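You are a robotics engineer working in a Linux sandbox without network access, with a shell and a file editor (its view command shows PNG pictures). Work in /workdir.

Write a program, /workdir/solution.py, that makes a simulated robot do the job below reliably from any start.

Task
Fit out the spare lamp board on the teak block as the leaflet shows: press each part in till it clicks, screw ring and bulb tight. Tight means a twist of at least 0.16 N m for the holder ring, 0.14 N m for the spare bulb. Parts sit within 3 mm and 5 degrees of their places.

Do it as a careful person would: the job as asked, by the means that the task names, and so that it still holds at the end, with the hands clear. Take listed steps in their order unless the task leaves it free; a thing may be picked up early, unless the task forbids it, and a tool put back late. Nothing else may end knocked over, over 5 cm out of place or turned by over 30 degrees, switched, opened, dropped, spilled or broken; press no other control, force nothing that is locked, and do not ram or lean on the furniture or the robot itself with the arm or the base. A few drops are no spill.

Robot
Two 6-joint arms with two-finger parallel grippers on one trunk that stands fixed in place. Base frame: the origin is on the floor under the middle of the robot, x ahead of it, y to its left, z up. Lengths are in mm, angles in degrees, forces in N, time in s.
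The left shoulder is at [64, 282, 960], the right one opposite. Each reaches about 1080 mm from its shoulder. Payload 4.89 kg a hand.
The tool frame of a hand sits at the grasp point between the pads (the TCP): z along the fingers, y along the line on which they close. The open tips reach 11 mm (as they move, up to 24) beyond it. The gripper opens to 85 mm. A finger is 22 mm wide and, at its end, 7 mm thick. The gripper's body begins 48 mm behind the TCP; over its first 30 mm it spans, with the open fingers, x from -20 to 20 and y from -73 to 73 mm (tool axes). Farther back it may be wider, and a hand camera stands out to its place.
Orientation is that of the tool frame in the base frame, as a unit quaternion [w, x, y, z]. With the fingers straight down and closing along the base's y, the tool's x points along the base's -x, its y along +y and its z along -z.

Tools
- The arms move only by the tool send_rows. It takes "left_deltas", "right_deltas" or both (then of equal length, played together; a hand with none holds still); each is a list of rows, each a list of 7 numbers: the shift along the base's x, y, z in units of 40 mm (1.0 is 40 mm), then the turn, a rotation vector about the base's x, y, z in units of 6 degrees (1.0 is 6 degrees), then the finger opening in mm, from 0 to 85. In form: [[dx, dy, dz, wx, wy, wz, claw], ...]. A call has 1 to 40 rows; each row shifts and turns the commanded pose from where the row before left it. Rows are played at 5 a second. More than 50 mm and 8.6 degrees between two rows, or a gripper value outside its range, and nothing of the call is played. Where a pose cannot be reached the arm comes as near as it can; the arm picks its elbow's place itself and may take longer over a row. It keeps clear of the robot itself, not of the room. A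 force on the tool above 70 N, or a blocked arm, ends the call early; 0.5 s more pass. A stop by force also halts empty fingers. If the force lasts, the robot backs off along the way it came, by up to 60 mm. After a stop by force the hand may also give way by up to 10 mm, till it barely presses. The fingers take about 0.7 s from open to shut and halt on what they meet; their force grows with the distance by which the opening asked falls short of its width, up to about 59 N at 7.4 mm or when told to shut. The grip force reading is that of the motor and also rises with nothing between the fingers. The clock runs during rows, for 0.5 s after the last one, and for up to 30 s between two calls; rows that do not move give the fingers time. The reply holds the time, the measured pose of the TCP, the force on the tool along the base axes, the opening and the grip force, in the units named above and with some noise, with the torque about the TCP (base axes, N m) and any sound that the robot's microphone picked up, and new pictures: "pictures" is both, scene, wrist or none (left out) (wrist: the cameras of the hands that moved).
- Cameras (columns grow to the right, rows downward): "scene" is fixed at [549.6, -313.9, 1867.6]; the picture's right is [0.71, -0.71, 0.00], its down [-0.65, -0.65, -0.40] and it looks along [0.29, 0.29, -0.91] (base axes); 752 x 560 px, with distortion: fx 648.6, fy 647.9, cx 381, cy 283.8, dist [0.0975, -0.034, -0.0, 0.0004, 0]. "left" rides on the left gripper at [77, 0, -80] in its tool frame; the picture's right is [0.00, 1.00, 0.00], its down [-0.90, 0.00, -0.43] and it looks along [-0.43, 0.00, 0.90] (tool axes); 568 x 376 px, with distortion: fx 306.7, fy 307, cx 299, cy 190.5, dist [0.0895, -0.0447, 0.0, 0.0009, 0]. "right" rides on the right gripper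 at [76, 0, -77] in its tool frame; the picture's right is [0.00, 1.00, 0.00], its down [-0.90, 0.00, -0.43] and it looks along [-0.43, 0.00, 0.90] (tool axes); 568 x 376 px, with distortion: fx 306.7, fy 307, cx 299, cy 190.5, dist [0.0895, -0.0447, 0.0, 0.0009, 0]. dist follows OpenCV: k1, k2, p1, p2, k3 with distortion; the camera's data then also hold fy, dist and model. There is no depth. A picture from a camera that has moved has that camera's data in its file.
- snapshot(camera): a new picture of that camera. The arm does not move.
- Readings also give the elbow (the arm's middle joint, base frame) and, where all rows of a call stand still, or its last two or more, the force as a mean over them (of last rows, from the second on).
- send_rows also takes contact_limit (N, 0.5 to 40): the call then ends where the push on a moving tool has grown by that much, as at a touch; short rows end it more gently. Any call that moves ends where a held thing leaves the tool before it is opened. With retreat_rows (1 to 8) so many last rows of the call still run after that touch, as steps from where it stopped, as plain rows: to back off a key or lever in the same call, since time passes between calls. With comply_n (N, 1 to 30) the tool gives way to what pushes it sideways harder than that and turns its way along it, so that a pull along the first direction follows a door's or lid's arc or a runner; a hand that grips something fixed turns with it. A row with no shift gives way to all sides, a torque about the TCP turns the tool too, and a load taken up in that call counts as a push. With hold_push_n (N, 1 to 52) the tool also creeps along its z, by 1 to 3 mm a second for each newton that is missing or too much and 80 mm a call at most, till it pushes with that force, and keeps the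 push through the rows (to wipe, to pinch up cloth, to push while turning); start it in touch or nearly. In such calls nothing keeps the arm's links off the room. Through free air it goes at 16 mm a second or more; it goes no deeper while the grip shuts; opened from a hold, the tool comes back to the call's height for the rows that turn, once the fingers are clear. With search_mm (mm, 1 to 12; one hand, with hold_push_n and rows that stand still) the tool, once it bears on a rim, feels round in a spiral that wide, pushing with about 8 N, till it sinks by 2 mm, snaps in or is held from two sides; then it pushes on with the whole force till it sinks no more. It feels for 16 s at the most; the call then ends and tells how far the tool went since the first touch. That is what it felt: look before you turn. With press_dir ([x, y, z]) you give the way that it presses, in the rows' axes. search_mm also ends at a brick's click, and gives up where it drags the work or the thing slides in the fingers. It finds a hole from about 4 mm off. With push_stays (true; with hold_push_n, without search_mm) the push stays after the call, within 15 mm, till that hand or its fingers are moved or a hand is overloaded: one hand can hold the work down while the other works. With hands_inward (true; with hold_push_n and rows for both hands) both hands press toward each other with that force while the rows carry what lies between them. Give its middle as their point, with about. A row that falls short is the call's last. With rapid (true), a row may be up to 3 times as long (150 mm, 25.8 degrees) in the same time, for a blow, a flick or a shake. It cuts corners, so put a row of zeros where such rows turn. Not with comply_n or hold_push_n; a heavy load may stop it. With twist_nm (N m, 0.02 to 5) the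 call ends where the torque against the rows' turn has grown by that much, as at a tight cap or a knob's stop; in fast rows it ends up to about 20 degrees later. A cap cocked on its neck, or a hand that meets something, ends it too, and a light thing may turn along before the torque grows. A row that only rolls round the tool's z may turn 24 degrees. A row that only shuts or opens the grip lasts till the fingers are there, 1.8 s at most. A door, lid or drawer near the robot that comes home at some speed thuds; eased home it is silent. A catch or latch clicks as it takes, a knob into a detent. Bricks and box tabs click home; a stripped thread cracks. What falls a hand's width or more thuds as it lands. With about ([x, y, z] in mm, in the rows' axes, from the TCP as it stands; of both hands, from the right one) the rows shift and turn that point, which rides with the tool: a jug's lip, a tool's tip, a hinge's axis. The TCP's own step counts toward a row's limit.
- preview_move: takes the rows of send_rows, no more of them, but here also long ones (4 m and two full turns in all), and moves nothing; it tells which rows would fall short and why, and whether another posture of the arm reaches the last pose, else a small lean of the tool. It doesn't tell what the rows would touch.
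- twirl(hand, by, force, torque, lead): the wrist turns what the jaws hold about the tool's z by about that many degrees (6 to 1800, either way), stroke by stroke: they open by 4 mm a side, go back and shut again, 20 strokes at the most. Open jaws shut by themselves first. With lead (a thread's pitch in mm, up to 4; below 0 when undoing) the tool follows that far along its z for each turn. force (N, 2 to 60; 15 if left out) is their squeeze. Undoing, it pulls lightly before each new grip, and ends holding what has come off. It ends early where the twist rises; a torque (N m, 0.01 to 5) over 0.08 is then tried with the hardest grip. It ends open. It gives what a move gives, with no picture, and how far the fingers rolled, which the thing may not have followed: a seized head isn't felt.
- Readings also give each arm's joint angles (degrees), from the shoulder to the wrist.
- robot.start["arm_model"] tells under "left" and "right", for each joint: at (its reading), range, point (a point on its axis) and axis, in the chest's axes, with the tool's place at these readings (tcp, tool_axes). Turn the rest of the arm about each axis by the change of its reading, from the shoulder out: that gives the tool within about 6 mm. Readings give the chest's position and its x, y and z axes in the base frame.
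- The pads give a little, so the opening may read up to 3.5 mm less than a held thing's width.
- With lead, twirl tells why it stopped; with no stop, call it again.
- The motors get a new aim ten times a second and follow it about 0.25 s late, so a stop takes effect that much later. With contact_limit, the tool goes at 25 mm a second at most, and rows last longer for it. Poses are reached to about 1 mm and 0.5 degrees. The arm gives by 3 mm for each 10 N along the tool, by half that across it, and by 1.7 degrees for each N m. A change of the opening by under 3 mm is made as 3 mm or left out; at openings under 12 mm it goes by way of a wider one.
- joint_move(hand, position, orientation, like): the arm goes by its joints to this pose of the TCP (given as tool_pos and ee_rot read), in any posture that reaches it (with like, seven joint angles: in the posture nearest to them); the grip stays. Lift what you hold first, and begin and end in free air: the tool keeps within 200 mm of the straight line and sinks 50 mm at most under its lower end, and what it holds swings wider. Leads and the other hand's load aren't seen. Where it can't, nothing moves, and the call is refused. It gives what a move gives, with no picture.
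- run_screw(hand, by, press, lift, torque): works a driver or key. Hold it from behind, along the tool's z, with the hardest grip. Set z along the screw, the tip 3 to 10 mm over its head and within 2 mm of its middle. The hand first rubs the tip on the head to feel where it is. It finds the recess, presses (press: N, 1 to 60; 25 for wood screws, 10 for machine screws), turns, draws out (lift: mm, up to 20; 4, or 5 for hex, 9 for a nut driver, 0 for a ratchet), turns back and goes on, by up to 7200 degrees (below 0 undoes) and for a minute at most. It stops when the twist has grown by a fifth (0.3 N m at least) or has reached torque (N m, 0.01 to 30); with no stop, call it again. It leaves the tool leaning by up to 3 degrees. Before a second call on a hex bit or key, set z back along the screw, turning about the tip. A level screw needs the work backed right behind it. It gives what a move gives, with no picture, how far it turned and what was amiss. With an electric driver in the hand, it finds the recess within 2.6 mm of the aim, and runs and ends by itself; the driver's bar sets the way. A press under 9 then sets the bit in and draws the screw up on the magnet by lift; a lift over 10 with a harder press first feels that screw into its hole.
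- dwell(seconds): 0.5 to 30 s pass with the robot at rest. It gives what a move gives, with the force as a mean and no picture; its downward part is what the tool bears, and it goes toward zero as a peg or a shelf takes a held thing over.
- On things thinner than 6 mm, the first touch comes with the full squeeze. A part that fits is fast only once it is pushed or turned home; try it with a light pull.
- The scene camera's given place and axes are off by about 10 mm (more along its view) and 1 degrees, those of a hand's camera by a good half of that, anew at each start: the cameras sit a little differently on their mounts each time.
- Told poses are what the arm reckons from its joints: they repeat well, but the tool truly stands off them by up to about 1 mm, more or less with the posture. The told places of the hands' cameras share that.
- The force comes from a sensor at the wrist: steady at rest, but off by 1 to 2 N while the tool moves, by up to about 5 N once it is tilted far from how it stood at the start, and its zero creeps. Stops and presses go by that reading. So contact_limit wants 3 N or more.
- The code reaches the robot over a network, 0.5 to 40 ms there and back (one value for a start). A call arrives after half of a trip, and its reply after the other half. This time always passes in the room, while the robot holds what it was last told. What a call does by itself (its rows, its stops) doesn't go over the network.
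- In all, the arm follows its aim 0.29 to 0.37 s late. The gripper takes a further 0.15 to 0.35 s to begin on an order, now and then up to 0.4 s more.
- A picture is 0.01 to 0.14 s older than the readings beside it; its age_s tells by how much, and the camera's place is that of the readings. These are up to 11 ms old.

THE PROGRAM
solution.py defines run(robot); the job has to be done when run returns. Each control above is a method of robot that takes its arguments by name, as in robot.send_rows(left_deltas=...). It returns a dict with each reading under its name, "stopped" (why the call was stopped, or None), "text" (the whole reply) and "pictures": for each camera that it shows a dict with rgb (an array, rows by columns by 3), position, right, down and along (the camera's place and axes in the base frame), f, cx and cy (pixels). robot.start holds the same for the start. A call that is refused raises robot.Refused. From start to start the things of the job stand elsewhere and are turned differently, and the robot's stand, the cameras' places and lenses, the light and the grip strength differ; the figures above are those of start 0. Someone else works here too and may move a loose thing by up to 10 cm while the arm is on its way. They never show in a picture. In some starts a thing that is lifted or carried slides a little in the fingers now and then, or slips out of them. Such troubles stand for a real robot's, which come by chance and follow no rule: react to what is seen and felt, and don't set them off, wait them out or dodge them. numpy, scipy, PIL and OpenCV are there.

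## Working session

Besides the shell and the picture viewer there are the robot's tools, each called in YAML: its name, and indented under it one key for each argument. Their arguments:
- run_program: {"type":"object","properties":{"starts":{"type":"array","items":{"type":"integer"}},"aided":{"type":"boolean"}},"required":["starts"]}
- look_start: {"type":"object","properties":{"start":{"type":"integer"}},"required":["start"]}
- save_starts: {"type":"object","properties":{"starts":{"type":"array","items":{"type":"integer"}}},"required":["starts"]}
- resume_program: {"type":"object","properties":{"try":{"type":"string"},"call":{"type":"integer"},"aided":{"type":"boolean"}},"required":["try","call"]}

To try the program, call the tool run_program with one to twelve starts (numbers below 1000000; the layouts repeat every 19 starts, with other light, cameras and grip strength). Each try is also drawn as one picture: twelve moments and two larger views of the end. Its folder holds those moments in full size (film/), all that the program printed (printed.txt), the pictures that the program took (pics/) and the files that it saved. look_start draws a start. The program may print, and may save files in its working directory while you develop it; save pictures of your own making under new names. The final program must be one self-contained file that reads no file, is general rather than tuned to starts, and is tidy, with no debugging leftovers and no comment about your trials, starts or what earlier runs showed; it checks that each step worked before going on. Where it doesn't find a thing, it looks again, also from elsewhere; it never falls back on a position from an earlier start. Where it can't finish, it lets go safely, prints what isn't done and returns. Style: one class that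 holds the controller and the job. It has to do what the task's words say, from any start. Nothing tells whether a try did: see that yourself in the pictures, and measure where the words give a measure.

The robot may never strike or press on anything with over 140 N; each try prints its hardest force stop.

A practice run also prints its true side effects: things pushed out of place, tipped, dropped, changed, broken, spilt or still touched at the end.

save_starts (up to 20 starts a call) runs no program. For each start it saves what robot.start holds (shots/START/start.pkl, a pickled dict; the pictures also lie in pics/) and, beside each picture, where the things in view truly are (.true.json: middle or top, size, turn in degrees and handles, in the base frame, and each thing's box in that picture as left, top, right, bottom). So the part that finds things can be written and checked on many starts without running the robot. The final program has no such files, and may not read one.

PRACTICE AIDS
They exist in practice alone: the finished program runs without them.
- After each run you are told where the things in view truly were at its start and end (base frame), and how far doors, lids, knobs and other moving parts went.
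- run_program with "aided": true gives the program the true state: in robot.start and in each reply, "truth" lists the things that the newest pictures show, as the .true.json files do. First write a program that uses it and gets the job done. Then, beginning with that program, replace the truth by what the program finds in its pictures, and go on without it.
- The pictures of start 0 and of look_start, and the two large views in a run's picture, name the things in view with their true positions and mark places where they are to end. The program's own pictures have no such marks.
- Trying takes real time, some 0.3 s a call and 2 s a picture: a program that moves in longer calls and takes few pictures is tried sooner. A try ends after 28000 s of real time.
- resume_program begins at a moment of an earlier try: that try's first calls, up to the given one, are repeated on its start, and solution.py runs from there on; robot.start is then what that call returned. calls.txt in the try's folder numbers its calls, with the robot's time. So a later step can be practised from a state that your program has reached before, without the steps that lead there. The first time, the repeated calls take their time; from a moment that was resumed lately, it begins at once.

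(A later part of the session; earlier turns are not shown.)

```bash
cd /workdir && ls && wc -l src/*.py && cat build.sh
```

```text
P.json
__pycache__
base.py
build.sh
cal.pkl
cal003.pkl
col.npy
crops.py
dev.py
found.pkl
hand0.pkl
hand1.pkl
init.pkl
lg.py
lg2.py
lib.py
models.py
mont.py
off.py
old_height.py
pics
runs
seqs.pkl
shots
sm.py
solution.py
src
start0
t1.py
t_cal.py
t_col.py
t_dbg.py
t_dims.py
t_fail.py
t_find.py
t_find2.py
t_find3.py
t_h.py
t_hand.py
t_hand2.py
t_hand3.py
t_init.py
t_ortho.py
t_plan.py
t_refit.py
t_sw.py
t_sw2.py
t_sw3.py
tw.py
v
xp.py
  103 src/a_geom.py
  150 src/b_cam.py
  182 src/c_shapes.py
   42 src/d_parts.py
  105 src/e_fit.py
  152 src/f_find.py
  168 src/g_judge.py
   79 src/h_height.py
  155 src/i_arm.py
  169 src/j_plan.py
   34 src/k_seats.py
  631 src/l_job.py
 1970 total
#!/bin/bash
cd /workdir; if [ "$1" = final ]; then cat src/*.py > solution.py; else cat src/*.py dev.py > solution.py; fi; python -m py_compile solution.py && echo built
```

```bash
cd /workdir && cat src/l_job.py
```

```text
TABLE_GUESS = 760
SURVEY = (  # where the left camera looks (x, y), from how far, with which heading and pitch; the right mirrors it
    (680, 450, 300, 0, 5), (860, 430, 320, 0, 25), (780, 330, 300, 60, 15), (700, 150, 300, 0, 10),
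    (860, 110, 320, 0, 25), (730, -20, 320, -90, 20), (730, 110, 300, -90, 10), (730, 230, 300, -90, 5),
    (730, 350, 300, -90, 5), (730, 470, 300, -90, 5))
BOARDS = ("switch board", "lamp board")
FLAT = np.diag([0, 0, 100, 1e8, 1e8, 0])
STEADY = np.diag([2, 2, 20, 3e6, 3e6, 1e3])
SEEN, SURE = 0.3, 0.45
ANY_SUPPORT = (0, BOARD_THICKNESS, BLOCK_HEIGHT)


class LampFitter:
    """Drives the robot, keeps track of the things on the table and does the job."""

    def __init__(self, robot):
        self.robot = robot
        self.hand, self.opening, self.load, self.last = "right", 85.0, None, None
        self.clicks = self.tries = self.surveys = 0
        self.headroom, self.astray = 20, True
        self.note(robot.start)
        self.cameras = {}
        self.table = TABLE_GUESS
        self.room = np.full(ROOM.size, TABLE_GUESS, np.float32)
        self.bare = np.zeros(ROOM.size, np.uint8)
        self.places = {}
        self.loose = []
        self.fitted = []
        self.waiting = list(SEATS)
        self.random = np.random.default_rng(0)

    # ------------------------------------------------------------ moving

    def note(self, reply):
        self.reply = reply
        self.tools = {hand: pose(reply[f"{hand}_tool_pos"],
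                                 Rotation.from_quat(np.roll(reply[f"{hand}_ee_rot"], -1)).as_matrix()) for hand in HANDS}
        heard = " ".join(line for line in reply.get("text", "").splitlines() if line.startswith("heard"))
        self.clicks += heard.count("snap") + heard.count("click") - heard.count("pop")

    @property
    def tool(self):
        return self.tools[self.hand]

    @property
    def gap(self):
        return self.reply[f"{self.hand}_finger_gap"]

    def send(self, rows, **options):
        """Plays rows with the working hand and watches what it holds; tells why the call stopped, if it did."""
        rows = [[*map(float, row), float(self.opening)] for row in rows]
        self.note(self.robot.send_rows(**{f"{self.hand}_deltas": rows}, **options))
        stopped = self.reply["stopped"] or ""
        if self.load and "left the tool" in stopped:
            self.note(self.robot.dwell(seconds=1))
        if self.load and self.gap < self.load.width - 6:
            part, place = self.load.part, self.tool @ self.load.grip
            part.place, part.lead, self.load = shifted(place, (self.table + 20 - place[2, 3]) * Z), 0, None
            raise RuntimeError(f"the {part.kind} slipped out of the fingers")
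        return stopped

    def rows_to(self, goals, step):
        rows, here = [], self.tool
        for there in goals:
            shift, spin = there[:3, 3] - here[:3, 3], turn_vector(there[:3, :3] @ here[:3, :3].T)
            count = int(max(norm(shift) / step, norm(spin) / 8.4)) + 1
            rows += [np.r_[shift / 40, spin / 6] / count] * count
            here = there
        return rows

    def move(self, *goals, step=30, rest=1):
        """Moves through free air. After a push the arm's aim lies off its place, so it may take a second go."""
        for _ in range(3):
            rows = self.rows_to(goals, step) + [np.zeros(6)] * rest
            stops = (self.send(rows[first:first + 40]) for first in range(0, len(rows), 40))
            stopped = next(filter(None, stops), "")
            if stopped and "left the tool" not in stopped:
                self.headroom += 20
                raise RuntimeError(f"a move was stopped: {stopped}")
            away = [norm((self.tool - goal)[:3, 3]) for goal in goals]
            if away[-1] < 4:
                return
            goals = goals[np.argmin(away):]
        if away[-1] > 12:
            raise RuntimeError("the arm fell short of its goal")

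    def feel(self, goal, force, step=4.5):
        """Moves gently toward a goal; tells how far short of it a touch stopped the hand."""
        stopped = self.send(self.rows_to([goal], step)[:40], contact_limit=force)
        return norm((self.tool - goal)[:3, 3]) if stopped else 0.0

    def ease(self):
        """Takes a push off the tool: at a touch the arm gives way till it barely presses."""
        self.feel(shifted(self.tool, -6 * Z), 3, 1.5)

    def roll(self, angle, step, **options):
        """Rolls the tool round its z; tells why that stopped, if it did."""
        count = int(abs(angle) / step) + 1
        return self.send([np.r_[0, 0, 0, self.tool[:3, 2] * angle / count / 6]] * count, **options)

    def rise(self, height):
        self.move(moved(self.hand, self.tool, height * Z), step=15, rest=0)

    def set_fingers(self, opening):
        self.opening = opening
        self.send(np.zeros((3, 6)))

    def travel(self, goal, opening=None, rest=1):
        """Goes to a pose over everything that stands on the table."""
        self.opening = self.opening if opening is None else opening
        points = hand_points(*sorted((round(self.gap), round(self.opening))))[:, :3]
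        if self.load:
            points = np.vstack([points, carry(self.load.grip, SHAPES[self.load.part.kind].points[::9])])
        self.move(*route(self.hand, self.tool, goal, self.ground(), points, self.headroom), rest=rest)

    def park(self):
        self.travel(pose((400, 520 * SIDE[self.hand], 1050), DOWN), 85, rest=0)

    def work_with(self, hand):
        if self.hand != hand:
            self.park()
        self.hand = hand

    def idle_costs(self):
        """A small cost for each hand that is not at work."""
        return np.array([0.4 * (hand != self.hand) for hand in HANDS])

    # ------------------------------------------------------------ what stands where

    def riders(self):
        """The fitted parts, in the block's axes."""
        return [(SHAPES[part.kind], part.offset) for part in self.fitted]

    def furniture(self):
        things = [(SHAPES[kind], place) for kind, place in self.places.items()]
        return things + [(shape, self.places["block"] @ offset) for shape, offset in self.riders()]

    def things(self, without=None):
        """All known things that are not in the hand."""
        return self.furniture() + [(SHAPES[part.kind], part.place) for part in self.loose
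                                   if part is not without and not (self.load and part is self.load.part)]

    def around(self, part):
        return near(SHAPES[part.kind], part.place, self.things(part))

    def ground(self, without=None):
        return make_ground(self.room, self.things(without))

    def supports(self):
        """The level tops on which a part may be set down."""
        tops = [(cv2.resize(self.bare, GROUND.size[::-1], interpolation=cv2.INTER_NEAREST) > 0, self.table)]
        for board in BOARDS:
            inside = np.abs(carry(inverse(self.places[board]), GROUND.points + self.table * Z)) < SHAPES[board].hull.max(0)
            tops.append((inside[..., :2].all(-1), self.table + BOARD_THICKNESS))
        return tops

    def seat_place(self, seat):
        """Where a part is to end, going by where its host truly sits."""
        offset = seat.place
        for host in self.fitted:
            if host.kind == seat.host:
                offset = shifted(offset, (host.offset - host.seat.place)[:3, 3] * [1, 1, 0])
        return self.places["block"] @ offset

    # ------------------------------------------------------------ looking

    def snapshot(self):
        return self.robot.snapshot(camera=self.hand)["pictures"][self.hand]

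    def look(self):
        camera, picture = self.cameras[self.hand], self.snapshot()
        self.tools[self.hand] = told_pose(picture) @ inverse(camera.place)
        view = make_view(picture, self.tool, self.gap, camera.mount)
        view.palette, view.cast = camera.palette, camera.cast
        return view

    def sweep(self, hand):
        """Pictures of one half of the table; the first sweep also calibrates the hand's camera."""
        self.work_with(hand)
        shots = []
        for station in SURVEY:
            x, y, distance, heading, pitch = station + min(self.surveys, 1) * self.random.uniform(-1, 1, 5) * [25, 40, 0, 20, 5]
            goal = looking_at(np.array([x, y * SIDE[hand], TABLE_GUESS]), distance, heading * SIDE[hand], pitch)
            self.travel(moved(hand, goal, 0 * Z), 85)
            shots.append((self.snapshot(), self.tool, self.gap))
        if hand not in self.cameras:
            mount, table, _ = calibrate([make_view(*shot, np.eye(4)) for shot in shots], TABLE_GUESS)
            places = np.array([inverse(tool) @ told_pose(picture) for picture, tool, _ in shots])
            place = pose(places[:, :3, 3].mean(0), Rotation.from_matrix(places[:, :3, :3]).mean().as_matrix())
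            self.cameras[hand] = Record(mount=mount, table=table, place=place, cast=np.zeros(3))
        return [make_view(*shot, self.cameras[hand].mount) for shot in shots]

    def tune_colours(self, sweeps):
        """Takes each camera's colour cast from the pine boards, once their places are known."""
        for hand, views in sweeps.items():
            camera = self.cameras[hand]
            if self.places:
                spots = np.vstack([carry(self.places[board], SHAPES[board].skin[SHAPES[board].skin[:, 5] > 0.9, :3][::7])
                                   for board in BOARDS])
                shown = [(view, spots[in_sight(spots, view, ())]) for view in views]
                colours = np.vstack([sample(view.rgb, pixels_of(view, points)) for view, points in shown if len(points)])
                camera.cast = np.median(tints(colours[None])[0], 0) - TINTS["pine"][0]
            camera.palette = make_palette(views, camera.cast, doubt=not self.places)
            for view in views:
                view.palette, view.cast = camera.palette, camera.cast

    def survey(self):
        """Looks the whole table over: the block, the boards, the loose parts and the height of all else."""
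        sweeps = {hand: self.sweep(hand) for hand in HANDS}
        views = sum(sweeps.values(), [])
        self.surveys += 1
        if not self.places:
            self.table = np.mean([camera.table for camera in self.cameras.values()])
        self.tune_colours(sweeps)
        field = evidence(views, make_area((500, -560), (1050, 560), 5), self.table, [BOARD_THICKNESS, BLOCK_HEIGHT])
        for kind in ("block", *BOARDS):
            guesses = candidates(kind, field, 1)[0][:1] + ([self.places[kind]] if kind in self.places else [])
            fits = [refine(SHAPES[kind], guess, views_of(guess, views, 6), (6, 4, 3, 2, 1.5, 1), hold=FLAT,
                           riders=self.riders() if kind == "block" else ()) for guess in guesses]
            self.places[kind] = max(fits, key=lambda fit: fit[1])[0]
        self.table, self.astray = self.places["block"][2, 3] - BLOCK_HEIGHT / 2, False
        self.tune_colours(sweeps)
        seat = self.waiting[0]
        hints = [*self.loose, Record(kind="bulb", place=self.places["lamp board"] @ pose(BULB_IN_CUP)),
                 Record(kind=seat.kind, place=shifted(self.seat_place(seat), seat.slack * Z))]
        self.loose = discover([seat.kind for seat in self.waiting], views, make_area((480, -620), (1040, 660), 2.5),
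                              self.table, self.furniture(), hints, ANY_SUPPORT[:2 if self.surveys == 1 else 3])
        heights, bare = room_heights(views, self.table, self.things())
        self.room = (heights + self.table).astype(np.float32)
        self.bare = cv2.erode(cv2.morphologyEx(bare.astype(np.uint8), cv2.MORPH_CLOSE, disc(4)), disc(2))

    def close_ups(self, part, hand=None):
        """Two pictures of a part from well apart."""
        target = part.place[:3, 3]
        tools, costs = viewpoints(target, self.ground(part), SHAPES[part.kind].radius)
        sights = (tools @ CAMERA)[:, :3, 3] - target
        parallel = (np.maximum(65 - angle_between(sights[:, None], sights), 0) / 18) ** 2
        costs = costs + self.random.uniform(0, 0.3, costs.shape) + self.idle_costs()[:, None]
        totals = []
        for name, cost in zip(HANDS, costs):
            rolls = roll_of(name, tools)
            turning = np.abs(rolls - roll_of(name, self.tools[name]))[:, None] + np.abs(rolls - rolls[:, None])
            totals.append(cost + cost[:, None] + parallel + turning / 200 + 20 * (hand not in (None, name)))
        which, *pair = np.unravel_index(np.argmin(totals), np.shape(totals))
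        if not np.isfinite(np.min(totals)):
            raise RuntimeError(f"the cameras cannot get near the {part.kind}")
        self.work_with(HANDS[which])
        views = []
        for tool in tools[pair]:
            self.travel(tool, 85)
            views.append(self.look())
        return views

    def refit_block(self, views, screens=()):
        """Corrects the block's place, which a push may have shifted; tells whether the pictures bear it out."""
        def fitted(guess, *reaches):
            return refine(BLOCK, guess, views, (*reaches, 5, 3, 2, 1.5, 1, 1), screens, STEADY, self.riders())

        old, pivot = self.places["block"], self.waiting[0].place
        place, found = fitted(old)
        if found < SEEN or norm(carry(place - old, BLOCK.hull)).max() > 4:
            turned = [old @ pivot @ pose(rotation=turn(angle * Z)) @ inverse(pivot) for angle in (0, 4, -4, 9, -9)]
            place, found = max([(place, found), fitted(place), *(fitted(guess, 12, 9, 7) for guess in turned)],
                               key=lambda fit: fit[1])
        self.astray = found < 0.22
        if not self.astray:
            self.places["block"] = place
        return not self.astray

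    def guesses_at_seat(self, part):
        """How a part that is about at its seat may rest in it."""
        seat = self.waiting[0]
        place = self.seat_place(seat)
        if norm((part.place - place)[:2, 3]) > 20:
            return []
        return [shifted(place, height * Z) for height in {0, seat.slack, (seat.slack + seat.depth) / 2}]

    def locate(self, part, hand=None):
        """Measures a part's place from close by; gives the pictures, or None where the part is not there."""
        shape = SHAPES[part.kind]
        for _ in range(3):
            aim, views = part.place[:3, 3], self.close_ups(part, hand)
            if (np.abs(carry(inverse(self.places["block"]), aim)) < BLOCK.hull.max(0))[:2].all():
                self.refit_block(views, [(shape, part.place)])
            screens = self.around(part)
            rough = refine(shape, part.place, views, (9, 7, 5), screens)[0]
            fit = best_reading(shape, [part.place, rough, *self.guesses_at_seat(part)], views, screens,
                               part.lead * part.place[:3, 1])
            if fit.score < SURE:
                area = make_area(aim - 130, aim + 130, 2.5)
                for other in discover([part.kind], views, area, self.table, self.things(part), (), ANY_SUPPORT):
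< truncated lines 294-333 >
... if not np.isfinite(total.min()):
            raise RuntimeError(f"there is no way to take the {part.kind} to its seat")
        play, hand, place, hold = np.unravel_index(total.argmin(), total.shape)
        part.place, width = places[place], holds.widths[hold]
        return Record(hand=HANDS[hand], tool=holds.poses[hold], width=width, opening=min(width + plays[play], 85),
                      stops=stops, cost=total.min())

    def pick(self, part, plan, views):
        shape, screens = SHAPES[part.kind], self.around(part)
        goal = part.place @ plan.tool
        upward = unit(Z - goal[2, 1] * goal[:3, 1])
        self.travel(moved(self.hand, goal, 40 * upward), plan.opening, rest=2)
        view = self.look()
        fit = settle(shape, part.place, [*views, view, view], screens, (3, 2, 1.5, 1))
        if score_of(shape, fit.place, [view], screens) < 0.5 * SEEN:
            raise RuntimeError(f"the {part.kind} is no longer where it was")
        part.place, goal = fit.place, fit.place @ plan.tool
        self.move(moved(self.hand, goal, 20 * upward), step=15, rest=0)
        part.balks.append(goal)
        if self.feel(goal, 6) > 6.5:
            raise RuntimeError(f"the fingers met something on their way to the {part.kind}")
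        before = self.tool
        self.set_fingers(plan.width - 9)
        if not -4.5 < self.gap - plan.width < 2.5:
            self.set_fingers(plan.opening)
            raise RuntimeError(f"the fingers did not get a proper hold of the {part.kind}")
        part.balks.pop()
        slide = (inverse(goal) @ before)[:3, 3] * [1, 0, 1]
        self.load = Record(part=part, width=plan.width, grip=inverse(plan.tool @ pose(slide)), stops=plan.stops,
                           source=before, misses=0)
        self.move(moved(self.hand, self.tool, 20 * upward), step=10, rest=0)
        self.rise(25)

    def next_stop(self, seat):
        """Where to let go of the held part, given how it lies in the fingers: at its seat, if any, or on the way."""
        load, ground, hand = self.load, self.ground(), HANDS.index(self.hand)
        hold = make_holds([(inverse(load.grip), load.width, 0)])
        goal = entry_stop(seat, self.seat_place(seat))
        entries = [goal] if load.misses < 2 else []
        if not load.stops and not any(np.isfinite(stop_costs(hold, stop, ground)[hand].min()) for stop in entries):
            load.stops = resting_places(seat.kind, free_spots(seat.kind, ground, self.supports()))
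            chain(seat.kind, goal, load.stops, ground)
        offers = [(stop_costs(hold, stop, ground)[hand, :, 0], stop) for stop in entries + load.stops]
        costs, stop = min(offers, key=lambda offer: offer[0].min(), default=(np.array([np.inf]), None))
        if not np.isfinite(costs.min()):
            raise RuntimeError(f"there is no place to set the {seat.kind} down")
        return stop.places[costs.argmin()], stop.final

    def holding_at(self, place, height=0.0):
        """The tool's pose that brings the held part over a place."""
        return moved(self.hand, place @ inverse(self.load.grip), height * Z)

    def let_go(self):
        load, self.load = self.load, None
        load.part.place = self.tool @ load.grip
        self.set_fingers(min(load.width + 8, 85))
        self.rise(35)

    def set_down(self, place):
        """Sets the held part on a level top; tells whether it did."""
        grip = self.load.grip
        self.travel(self.holding_at(place, 25), rest=2)
        self.regard_load(self.look())
        if self.has_slid(grip):
            return False
        self.move(self.holding_at(place, 6), step=10, rest=0)
        self.feel(self.holding_at(place, -4), 3.5, 2.5)
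        self.let_go()
        return True

    def has_slid(self, grip):
        change = self.load.grip @ inverse(grip)
        return norm(change[:3, 3]) > 2.5 or norm(turn_vector(change[:3, :3])) > 5

    def line_up(self, place):
        """Nudges the hand till the held part's foot is right over that of a place; the joints move in small jumps."""
        foot = -SHAPES[self.load.part.kind].middle
        for _ in range(8):
            off = carry(place - self.tool @ self.load.grip, foot) * [1, 1, 0]
            if norm(off) < 0.3:
                return
            self.send([np.r_[0.7 * off / 40, self.random.normal(0, 0.05, 3) / 6], np.zeros(6)])

    def sink(self, place, least):
        """Lowers the held part straight to a place, working it past a rim; tells whether it got down to a height."""
        def height():
            return (self.tool @ self.load.grip - place)[2, 3]

        self.feel(shifted(self.tool, -height() * Z), 5)
        if height() > 1.5:
            self.feel(shifted(self.tool, -(height() + 6) * Z), 12, 1.5)
        if height() > least:
            self.send(np.zeros((3, 6)), hold_push_n=10, search_mm=4, press_dir=[0, 0, -1])
            self.ease()
        return height() <= least

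    def enter(self, seat, place):
        """Guides the held part into its seat and lets it go there; tells whether it did."""
        part, grip = self.load.part, self.load.grip
        entry = inverse(self.seat_place(seat)) @ place
        depth = seat.depth - entry[2, 3]
        self.travel(self.holding_at(place, depth + 25), rest=2)
        for _ in range(4):
            view = self.look()
            self.regard_load(view)
            if self.has_slid(grip):
                return False
            if not self.refit_block([view], [(SHAPES[part.kind], self.tool @ self.load.grip)]):
                raise RuntimeError("the block is no longer where it was")
            place = self.seat_place(seat) @ entry
            if norm((self.holding_at(place, depth + 3) - self.tool)[:3, 3]) < 1.5:
                break
            self.move(self.holding_at(place, depth + 3), step=10, rest=2)
        self.line_up(place)
        if not self.sink(place, depth - 3.5):
            self.load.misses += 1
            self.rise(20)
            return False
        self.let_go()
        part.seated = True
        return True

    def deliver(self, seat):
        """Takes the held part to its seat, or a stop nearer to it."""
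        for _ in range(6):
            place, final = self.next_stop(seat)
            if self.enter(seat, place) if final else self.set_down(place):
                return
        raise RuntimeError(f"the {seat.kind} keeps sliding in the fingers")

    def sits_in(self, part, seat):
        """Whether a part has entered its seat the right way round."""
        offsets = inverse(self.seat_place(seat)) @ alike(part.kind, part.place)
        offset = offsets[offsets[:, 0, 0].argmax()]
        foot = carry(offset, -SHAPES[part.kind].middle) + SHAPES[part.kind].middle
        return norm(foot[:2]) < 4 and -4 < foot[2] < seat.depth - 2 and norm(turn_vector(offset[:3, :3])) < 18

    def best_hold(self, part, holds, place, play):
        """Takes the hand that best reaches one of some holds on a part; gives the tool's pose and the opening."""
        costs = hold_costs(holds, place[None], self.ground(part), play, rise=3)[:, 0] + self.idle_costs()[:, None]
        costs += self.tries * self.random.uniform(0, 0.3, costs.shape)
        if not np.isfinite(costs.min()):
            raise RuntimeError(f"neither hand reaches the {part.kind}")
        hand, hold = np.unravel_index(costs.argmin(), costs.shape)
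        self.work_with(HANDS[hand])
        return place @ holds.poses[hold], holds.widths[hold]

    def press(self, part, seat):
        """Presses a part home with the fingertips; tells whether it clicked and went all the way down."""
        place = self.seat_place(seat)
        height = np.clip((part.place - place)[2, 3], 0, seat.depth)
        tool, opening = self.best_hold(part, presses(part.kind), shifted(place, 2 * Z), 0)
        home = shifted(tool, -2 * Z)
        self.travel(moved(self.hand, home, (height + 10) * Z), opening, rest=3)
        if not self.feel(shifted(home, -5 * Z), 4, 3):
            self.clicks = 0
            raise RuntimeError(f"the {part.kind} is not in its seat")
        for force in PUSHES:
            if self.send(np.zeros((6, 6)), hold_push_n=force, press_dir=[0, 0, -1]) or self.clicks > 0:
                break
        proud = (self.tool - home)[2, 3]
        self.rise(30)
        part.presses += proud < 1.5
        return proud < 1.8 and self.clicks > 0 or part.presses > 2

    def free_rolls(self, part, tool, width):
        """The widest span through which the wrist can roll at a pose."""
        rolls = np.arange(-140, 141, 10)
        tools = tool_at(self.hand, *np.broadcast_to(tool[:3, [3, 2]].T[:, None], (2, len(rolls), 3)), rolls)
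        points = hand_points(width, width + 12)
        spans, count = ndimage.label((clearance(self.ground(part), carry(tools, points[:, :3])) > points[:, 3]).all(1))
        rolls = rolls[spans == np.bincount(spans)[1:].argmax() + 1] if count else []
        if len(rolls) < 5:
            raise RuntimeError(f"there is no room to turn the {part.kind}")
        return rolls[0], rolls[-1]

    def stroke(self, width, angle, step):
        """Grips and turns, pressing down so that the block keeps still; tells whether the twist rose to tight."""
        self.set_fingers(width - 9)
        if abs(self.gap - width) > 5:
            self.set_fingers(width + 12)
            raise RuntimeError("the fingers did not get a proper hold for screwing")
        self.send(np.zeros((4, 6)), hold_push_n=SCREW_PUSH)
        tight = "torque" in self.roll(angle, step, hold_push_n=SCREW_PUSH, twist_nm=TIGHT)
        if tight:
            self.roll(20, 5, hold_push_n=SCREW_PUSH, twist_nm=2 * TIGHT)
        self.ease()
        self.set_fingers(width + 12)
        return tight

    def screw(self, part, seat):
        """Screws a part down; tells whether the twist rose to tight at the end of its thread."""
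        place = self.seat_place(seat)
        height = np.clip((part.place - place)[2, 3], 0, seat.slack + 3)
        tool, width = self.best_hold(part, twists(part.kind), shifted(place, height * Z), 10)
        first, last = self.free_rolls(part, shifted(tool, -height * Z), width)
        tool = tool_at(self.hand, tool[:3, 3], tool[:3, 2], first)
        self.travel(moved(self.hand, tool, 25 * Z), width + 12)
        if self.feel(tool, 6) > 3:
            raise RuntimeError(f"the fingers met something on their way to the {part.kind}")
        tight, turned = False, 0
        while not tight and turned < 2 * THREAD:
            self.roll(first - roll_of(self.hand, self.tool), 20)
            self.move(shifted(tool, -min(turned / 360 * seat.pitch, height) * Z), rest=0)
            tight = self.stroke(width, last - first, 7.1 if turned < 1.3 * THREAD else 16)
            turned += wrap(roll_of(self.hand, self.tool) - first - 160) + 160
        self.rise(40)
        down = self.locate(part, self.hand) and (part.place - self.seat_place(seat))[2, 3] < 2.5
        return tight and (down or turned > 0.9 * THREAD)

    def recover(self):
        """Puts back whatever the hand holds, or failing that lowers it till it bears; then draws back."""
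        for way_back in (True, False):
            try:
                if self.load and way_back:
                    self.rise(20)
                    self.travel(moved(self.hand, self.load.source, 25 * Z))
                    self.feel(shifted(self.load.source, -Z), 4)
                elif self.load:
                    self.feel(shifted(self.tool, -170 * Z), 4)
                return self.let_go() if self.load else self.rise(40)
            except (RuntimeError, self.robot.Refused) as trouble:
                print(f"while drawing back: {trouble}")

    # ------------------------------------------------------------ the steps

    def choose(self, seat):
        """The loose part for a seat: of several alike, the one in work or else the one that is easiest to take."""
        def trouble(part):
            if part.seated or self.sits_in(part, seat):
                return -np.inf
            costs = hold_costs(grips(part.kind), alike(part.kind, part.place), self.ground(part), 14)
            return min(costs.min(), 8) + 3 * part.tries - 5 * (part is self.last)

        parts = [part for part in self.loose if part.kind == seat.kind]
        self.last = min(parts, key=trouble) if len(parts) > 1 else next(iter(parts), None)
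        return self.last

    def fasten(self, part, seat):
        """Presses or screws a part home and counts it among the fitted ones."""
        offset = np.clip((inverse(self.places["block"]) @ part.place - seat.place)[:3, 3], -0.6, 0.6) * [1, 1, 0]
        if not (self.screw if seat.pitch else self.press)(part, seat):
            raise RuntimeError(f"the {part.kind} is not fast yet")
        part.seat, part.offset = seat, shifted(seat.place, offset)
        self.loose = [other for other in self.loose if other is not part]
        self.fitted.append(part)

    def advance(self, seat):
        """Looks at the part for a seat and takes the next step with it; tells whether it is fitted."""
        part = None if self.astray else self.choose(seat)
        views = part and self.locate(part)
        if self.astray or not (views or part and part.seated):
            self.survey()
            return False
        if not views or self.sits_in(part, seat) or self.clicks > 0 and not seat.pitch:
            self.fasten(part, seat)
            return True
        plan = self.plan_pick(part, seat)
        if plan.hand != self.hand:
            views = self.locate(part, plan.hand)
            plan = views and self.plan_pick(part, seat)
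        if plan:
            self.work_with(plan.hand)
            part.seated = False
            self.pick(part, plan, views)
            self.deliver(seat)
        return False

    def fit(self, seat):
        """Keeps at one seat till its part is fitted, or it seems hopeless."""
        self.clicks = self.tries = 0
        surveys = self.surveys
        for _ in range(16):
            try:
                if self.advance(seat):
                    return True
            except (RuntimeError, self.robot.Refused) as trouble:
                print(f"{seat.kind}: {trouble}")
                self.tries += 1
                if self.last:
                    self.last.tries, self.last.seated = self.last.tries + 1, False
                self.recover()
            if self.surveys > surveys + 4:
                break
        return False

    def run(self):
        while self.waiting and self.fit(self.waiting[0]):
            self.waiting.pop(0)
        try:
            self.park()
        except (RuntimeError, self.robot.Refused) as trouble:
            print(f"while drawing back: {trouble}")
        missing = [seat.kind for seat in self.waiting]
        print("Not fitted: " + ", ".join(missing) if missing else "The lamp board is fitted out.")


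def run(robot):
    LampFitter(robot).run()
```

```bash
cd /workdir && sed -n 286,340p src/l_job.py; cat dev.py
```

```text
                self.refit_block(views, [(shape, part.place)])
            screens = self.around(part)
            rough = refine(shape, part.place, views, (9, 7, 5), screens)[0]
            fit = best_reading(shape, [part.place, rough, *self.guesses_at_seat(part)], views, screens,
                               part.lead * part.place[:3, 1])
            if fit.score < SURE:
                area = make_area(aim - 130, aim + 130, 2.5)
                for other in discover([part.kind], views, area, self.table, self.things(part), (), ANY_SUPPORT):
                    fit = other if other.score > fit.score + 0.04 else fit
            if fit.score < SEEN:
                return None
            part.place, part.score, part.lead = fit.place, fit.score, fit.lead
            if norm(part.place[:3, 3] - aim) < 30:
                return views
        return None

    def regard_load(self, view):
        """Measures how the held part lies in the fingers, where it may have slid."""
        shape, grip = SHAPES[self.load.part.kind], self.load.grip
        axes = np.kron(np.eye(2), self.tool[:3, :3])
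        hold = axes @ np.diag([15, 300, 15, 3e5, 1e4, 3e5]) @ axes.T
        slides = [(0, 0, 0), (5, 0, 0), (-5, 0, 0), (0, 6, 0), (0, 0, 12), (0, 0, -12)]
        pads = pose((tip_reach(self.load.width) - 5) * Z)
        fits = [settle(shape, self.tool @ pads @ small_move([x, 0, z, 0, angle, 0]) @ inverse(pads) @ grip, [view],
                       reaches=(6, 4, 3, 2, 1.5, 1.5), hold=hold) for x, z, angle in slides]
        fits[0].score *= 1.15
        best = max(fits, key=lambda fit: fit.score)
        if best.score < 0.2:
            raise RuntimeError(f"the {self.load.part.kind} does not lie in the fingers as it should")
        self.load.grip = inverse(self.tool) @ best.place
        return fits

    # ------------------------------------------------------------ handling

    def plan_pick(self, part, seat):
        """The hand, hold and opening that begin the best way of a part to its seat, and the stops on that way."""
        holds, ground, places = grips(part.kind), self.ground(part), alike(part.kind, part.place)
        plays = (14, 8)
        take = np.array([hold_costs(holds, places, ground, play) + (14 - play) / 5 for play in plays])
        take += self.idle_costs()[:, None, None]
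        for balk in part.balks:
            take += 2 * (np.abs(((places[:, None] @ holds.poses) * balk)[..., :3, 1:3].sum(-2)) > 0.96).all(-1)
        goal, stops = entry_stop(seat, self.seat_place(seat)), []
        total = take + chain(part.kind, goal, stops, ground)[:, None]
        if not total.min() < take.min() + HOP + 1:
            stops = resting_places(part.kind, free_spots(part.kind, ground, self.supports()))
            total = take + chain(part.kind, goal, stops, ground)[:, None]
        if not np.isfinite(total.min()):
            raise RuntimeError(f"there is no way to take the {part.kind} to its seat")
        play, hand, place, hold = np.unravel_index(total.argmin(), total.shape)
        part.place, width = places[place], holds.widths[hold]
        return Record(hand=HANDS[hand], tool=holds.poses[hold], width=width, opening=min(width + plays[play], 85),
                      stops=stops, cost=total.min())

    def pick(self, part, plan, views):


# ---- development harness (not part of the final program)
import os, pickle, time, json, traceback
np.set_printoptions(precision=1, suppress=True, linewidth=200)
cv2.setNumThreads(1)
NAME={'switch insert':'switch','fan regulator':'regulator','regulator cap':'cap','fuse base':'fuse base','fuse carrier':'carrier','pilot lens':'lens','socket insert':'socket','two pin adaptor':'adaptor','batten holder':'holder','holder ring':'ring','spare bulb':'bulb','teak switch block':'block','switch parts board':'switch board','lamp parts board':'lamp board'}
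def six(T): return np.r_[T[:3,3],turn_vector(T[:3,:3])]
def tl(T): return f"t{angle_between(T[:3,2],-Z):.0f}{'lo' if T[2,0]<-.05 else 'hi'}"
class Proxy:
    def __init__(s,r,n=0): s.r=r; s.n=n; s.start=r.start; s.Refused=r.Refused; s.t=0; s.truth=[]; s.f=open('log.txt','a',buffering=1)
    def __getattr__(s,name):
        def call(**k):
            s.n+=1
            try: o=getattr(s.r,name)(**k)
            except s.Refused as e: s.log(f"REFUSED {name} {e}"); raise
            s.t=o.get('time_s',s.t)
            if name=='snapshot': s.truth=o.get('truth') or []
            ex=[l for l in o['text'].split('\n') if l and not l.startswith(('left_','right_','chest','time_s','truth','stopped','stops so')) and 'joints allow' not in l] if name!='snapshot' else []
            opts={a:b for a,b in k.items() if 'deltas' not in a}
            if name!='snapshot' and (opts or ex or o['stopped']):
                h=k.get('hand') or ('left' if 'left_deltas' in k else 'right')
                s.log(f"      {name} {opts} {o[h+'_tool_pos']} F{o[h+'_wrist_force']} M{o[h+'_wrist_torque'][2]} g{o[h+'_finger_gap']} {(o['stopped'] or '')[:150]} {ex or ''}")
            return o
        return call
    def log(s,m): s.f.write(f"{s.n:4d} {s.t:5.0f} {m}\n")
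def overlay(v,items,name,r=None):
    sc=2; im=cv2.resize(v.rgb,None,fx=sc,fy=sc,interpolation=cv2.INTER_CUBIC)
    for k,(shape,T) in enumerate(items):
        ln=sighted(shape,T,v,items[:k]+items[k+1:])
        for p in (pixels_of(v,carry(T,ln.points))+.5)*sc-.5: cv2.circle(im,(int(p[0]*16),int(p[1]*16)),13,(0,255,0) if k==0 else (0,255,255),-1,cv2.LINE_AA,4)
    cv2.imwrite(name,im[...,::-1],[cv2.IMWRITE_JPEG_QUALITY,80])
class Dev(LampFitter):
    STATE=('hand','opening','clicks','surveys','table','room','bare','places','loose','fitted','waiting','last','tries','headroom','astray')
    def L(s,m): s.robot.log(m)
    def err(s,kind,T):
        c=[t for t in s.robot.truth if NAME.get(t['name'])==kind]
        if not c: return ''
        t=min(c,key=lambda t:norm(T[:3,3]-t['centre'])); e=T[:3,3]-t['centre']; dt=angle_between(T[:3,2],Z)-t['tilt']
        if kind=='ring' and abs(dt)>90: dt=180-angle_between(T[:3,2],Z)-t['tilt']
        dy=wrap(np.degrees(np.arctan2(T[1,0],T[0,0]))-t['yaw']) if t['tilt']<45 and SHAPES[kind].folds==1 else 0
        return f" err{e} {dt:.0f} {dy:.0f}"+(' WRONG' if norm(e)>3.5 or abs(dt)>6 or abs(dy)>6 else '')
    def look(s):
        v=super().look(); v.n=s.robot.n
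        pickle.dump(dict(n=v.n,hand=s.hand,tool=s.tool,gap=s.gap,jpg=cv2.imencode('.png',v.rgb)[1],truth=s.robot.truth,view={k:getattr(v,k) for k in('told','pose','fx','fy','cx','cy','lens')},places=dict(s.places),table=s.table,riders=[(p.kind,p.offset) for p in s.fitted],load=s.load and (s.load.part.kind,s.load.grip,s.load.width),loose=[(p.kind,p.place) for p in s.loose]),open(f'v/{v.n:04d}.pkl','wb'))
        return v
    def survey(s):
        t=time.process_time(); super().survey()
        s.L(f"survey cpu{time.process_time()-t:.0f} tables {[round(float(c.table),1) for c in s.cameras.values()]} block {six(s.places['block'])} "+' '.join(f"{p.kind[:4]}{p.score:.2f}" for p in s.loose)+f" missing {len(s.waiting)-len(s.loose)}")
        pickle.dump(s.cameras,open('cameras.pkl','wb'))
    def locate(s,part,hand=None):
        old=part.place; views=super().locate(part,hand)
        s.L(f"  locate {part.kind} {s.hand} "+(f"{part.place[:3,3]} up{part.place[2,:3].round(2).tolist()} score {part.score:.2f} moved {norm((part.place-old)[:3,3]):.1f} {angle_between(part.place[:3,2],old[:3,2]):.0f}deg"+(f" rocker {rocker_evidence(part.place,views,s.around(part)):.0f}" if part.kind=='switch' else '') if views else 'LOST')+s.err(part.kind,part.place))
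        return views
    def sits_in(s,part,seat):
        r=super().sits_in(part,seat); o=inverse(s.seat_place(seat))@alike(part.kind,part.place); o=o[o[:,0,0].argmax()]
        if norm(o[:3,3])<40: s.L(f"  sits {r} {six(o)}")
        return r
    def plan_pick(s,part,seat):
        t=time.process_time(); p=super().plan_pick(part,seat); s.L(f"  plan {p.hand} {tl(part.place@p.tool)} w{p.width} open{p.opening} cost {p.cost:.1f} stops {len(p.stops)} cpu{time.process_time()-t:.1f}"); return p
    def pick(s,part,plan,views):
        old=part.place
        try: super().pick(part,plan,views)
        finally: s.L(f"  pick gap {s.gap} hover-correction {six(inverse(old)@part.place)}")
        s.load.first=s.load.grip
    def next_stop(s,seat):
        place,final=super().next_stop(seat); s.L(f"  stop {'SEAT' if final else 'hop'} {place[:3,3]} up{place[2,:3].round(1).tolist()} {tl(place@inverse(s.load.grip))}"+(f" depth {seat.depth-(place-s.seat_place(seat))[2,3]:.1f}" if final else '')); return place,final
    def regard_load(s,v):
        fits=super().regard_load(v); g,f=s.load.grip,s.load.first
        s.L(f"    load d{(g-f)[:3,3]} r{turn_vector(g[:3,:3]@f[:3,:3].T)} scores {[round(x.score,2) for x in fits]}"+s.err(s.load.part.kind,s.tool@g))
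    def refit_block(s,views,screens=()):
        old=s.places['block']; r=super().refit_block(views,screens); new=s.places['block']; q=s.waiting[0].place[:3,3]
        s.L(f"    block {r} found {refine(BLOCK,new,views,(1,),screens,STEADY,s.riders())[1]:.2f} d{carry(new,q)-carry(old,q)} r{turn_vector(new[:3,:3]@old[:3,:3].T).round(2).tolist()}"+s.err('block',new)); return r
    def line_up(s,place):
        n=s.robot.n; super().line_up(place); s.L(f"    lined up in {s.robot.n-n} off {carry(place-s.tool@s.load.grip,-SHAPES[s.load.part.kind].middle)}")
    def sink(s,place,least):
        n=s.robot.n; r=super().sink(place,least); s.L(f"    sink {r} calls {s.robot.n-n} at {(s.tool@s.load.grip-place)[:3,3]} least {least:.1f}"); return r
    def feel(s,goal,force,step=4.5):
        r=super().feel(goal,force,step)
        if r: s.L(f"    feel short {r:.1f} off {(s.tool-goal)[:3,3]}")
        return r
    def stroke(s,w,a,step):
        r0=roll_of(s.hand,s.tool); r=super().stroke(w,a,step); s.L(f"    stroke {r} {r0:.0f}>{roll_of(s.hand,s.tool):.0f} of {a}"); return r
    def advance(s,seat):
        pickle.dump({k:getattr(s,k) for k in s.STATE},open(f'st/{s.robot.n:04d}.pkl','wb'))
        s.L(f"advance {seat.kind}")
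        try: return super().advance(seat)
        except RuntimeError as e: s.L(f"TROUBLE {e}"); raise
    def fit(s,seat):
        t=s.robot.t; ok=super().fit(seat); s.L(f"{'DONE' if ok else 'FAILED'} {seat.kind} {s.robot.t-t:.0f}s cpu {time.process_time():.0f}")
        if not ok:
            s.failed+=1
            if s.last: s.last.tries=99
        return ok or s.failed<2
    def verdict(s):
        T=s.robot.snapshot(camera='scene').get('truth')
        if not T: return
        b=[t for t in T if NAME.get(t['name'])=='block'][0]; B=pose(b['centre'],turn(b['yaw']*Z)); out=[]
        for seat in SEATS:
            P=B@seat.place; c=[t for t in T if NAME.get(t['name'])==seat.kind]
            if not c: out.append(seat.kind+' unseen'); continue
            t=min(c,key=lambda t:norm(P[:3,3]-t['centre'])); e=t['centre']-P[:3,3]; f=SHAPES[seat.kind].folds
            dy=wrap((t['yaw']-b['yaw'])*f)/f if f else 0; tilt=min(t['tilt'],180-t['tilt']) if seat.kind=='ring' else t['tilt']
            if norm(e[:2])>2.5 or abs(e[2])>0.9 or abs(dy)>3 or tilt>3: out.append(f"{seat.kind} {e} yaw {dy:.0f} tilt {tilt}")
        b0=[t for t in s.robot.start['truth'] if NAME.get(t['name'])=='block'][0]
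        s.L(f"VERDICT {out or 'all in place'} block moved {norm(np.subtract(b['centre'],b0['centre'])):.0f} turned {wrap(b['yaw']-b0['yaw']):.0f}")
def run(robot):
    for d in('v','st'): os.makedirs(d,exist_ok=True)
    job=Dev(Proxy(robot)); job.failed=0
    import builtins; globals()['print']=lambda *a: job.L('PRINT '+' '.join(map(str,a))[:60]) if 'drawing' in str(a) or 'itted' in str(a) else None
    try:
        if robot.start['time_s']>1:
            src,n,steps=open('/workdir/resume.txt').read().split(); job.robot.n=int(n)
            job.cameras=pickle.load(open(f'/workdir/runs/{src}/cameras.pkl','rb')); pickle.dump(job.cameras,open('cameras.pkl','wb'))
            for k,v in pickle.load(open(f'/workdir/runs/{src}/st/{int(n):04d}.pkl','rb')).items(): setattr(job,k,v)
            if 'left_tool_pos' not in robot.start: job.note(job.robot.dwell(seconds=.5))
            for k in range(int(steps)):
                if job.waiting: job.fit(job.waiting[0]); job.waiting.pop(0)
        else: job.run(); job.verdict()
    except Exception: job.L('CRASH '+traceback.format_exc())
    import resource; job.L(f"END cpu {time.process_time():.0f} MB {resource.getrusage(0).ru_maxrss//1024}")
```

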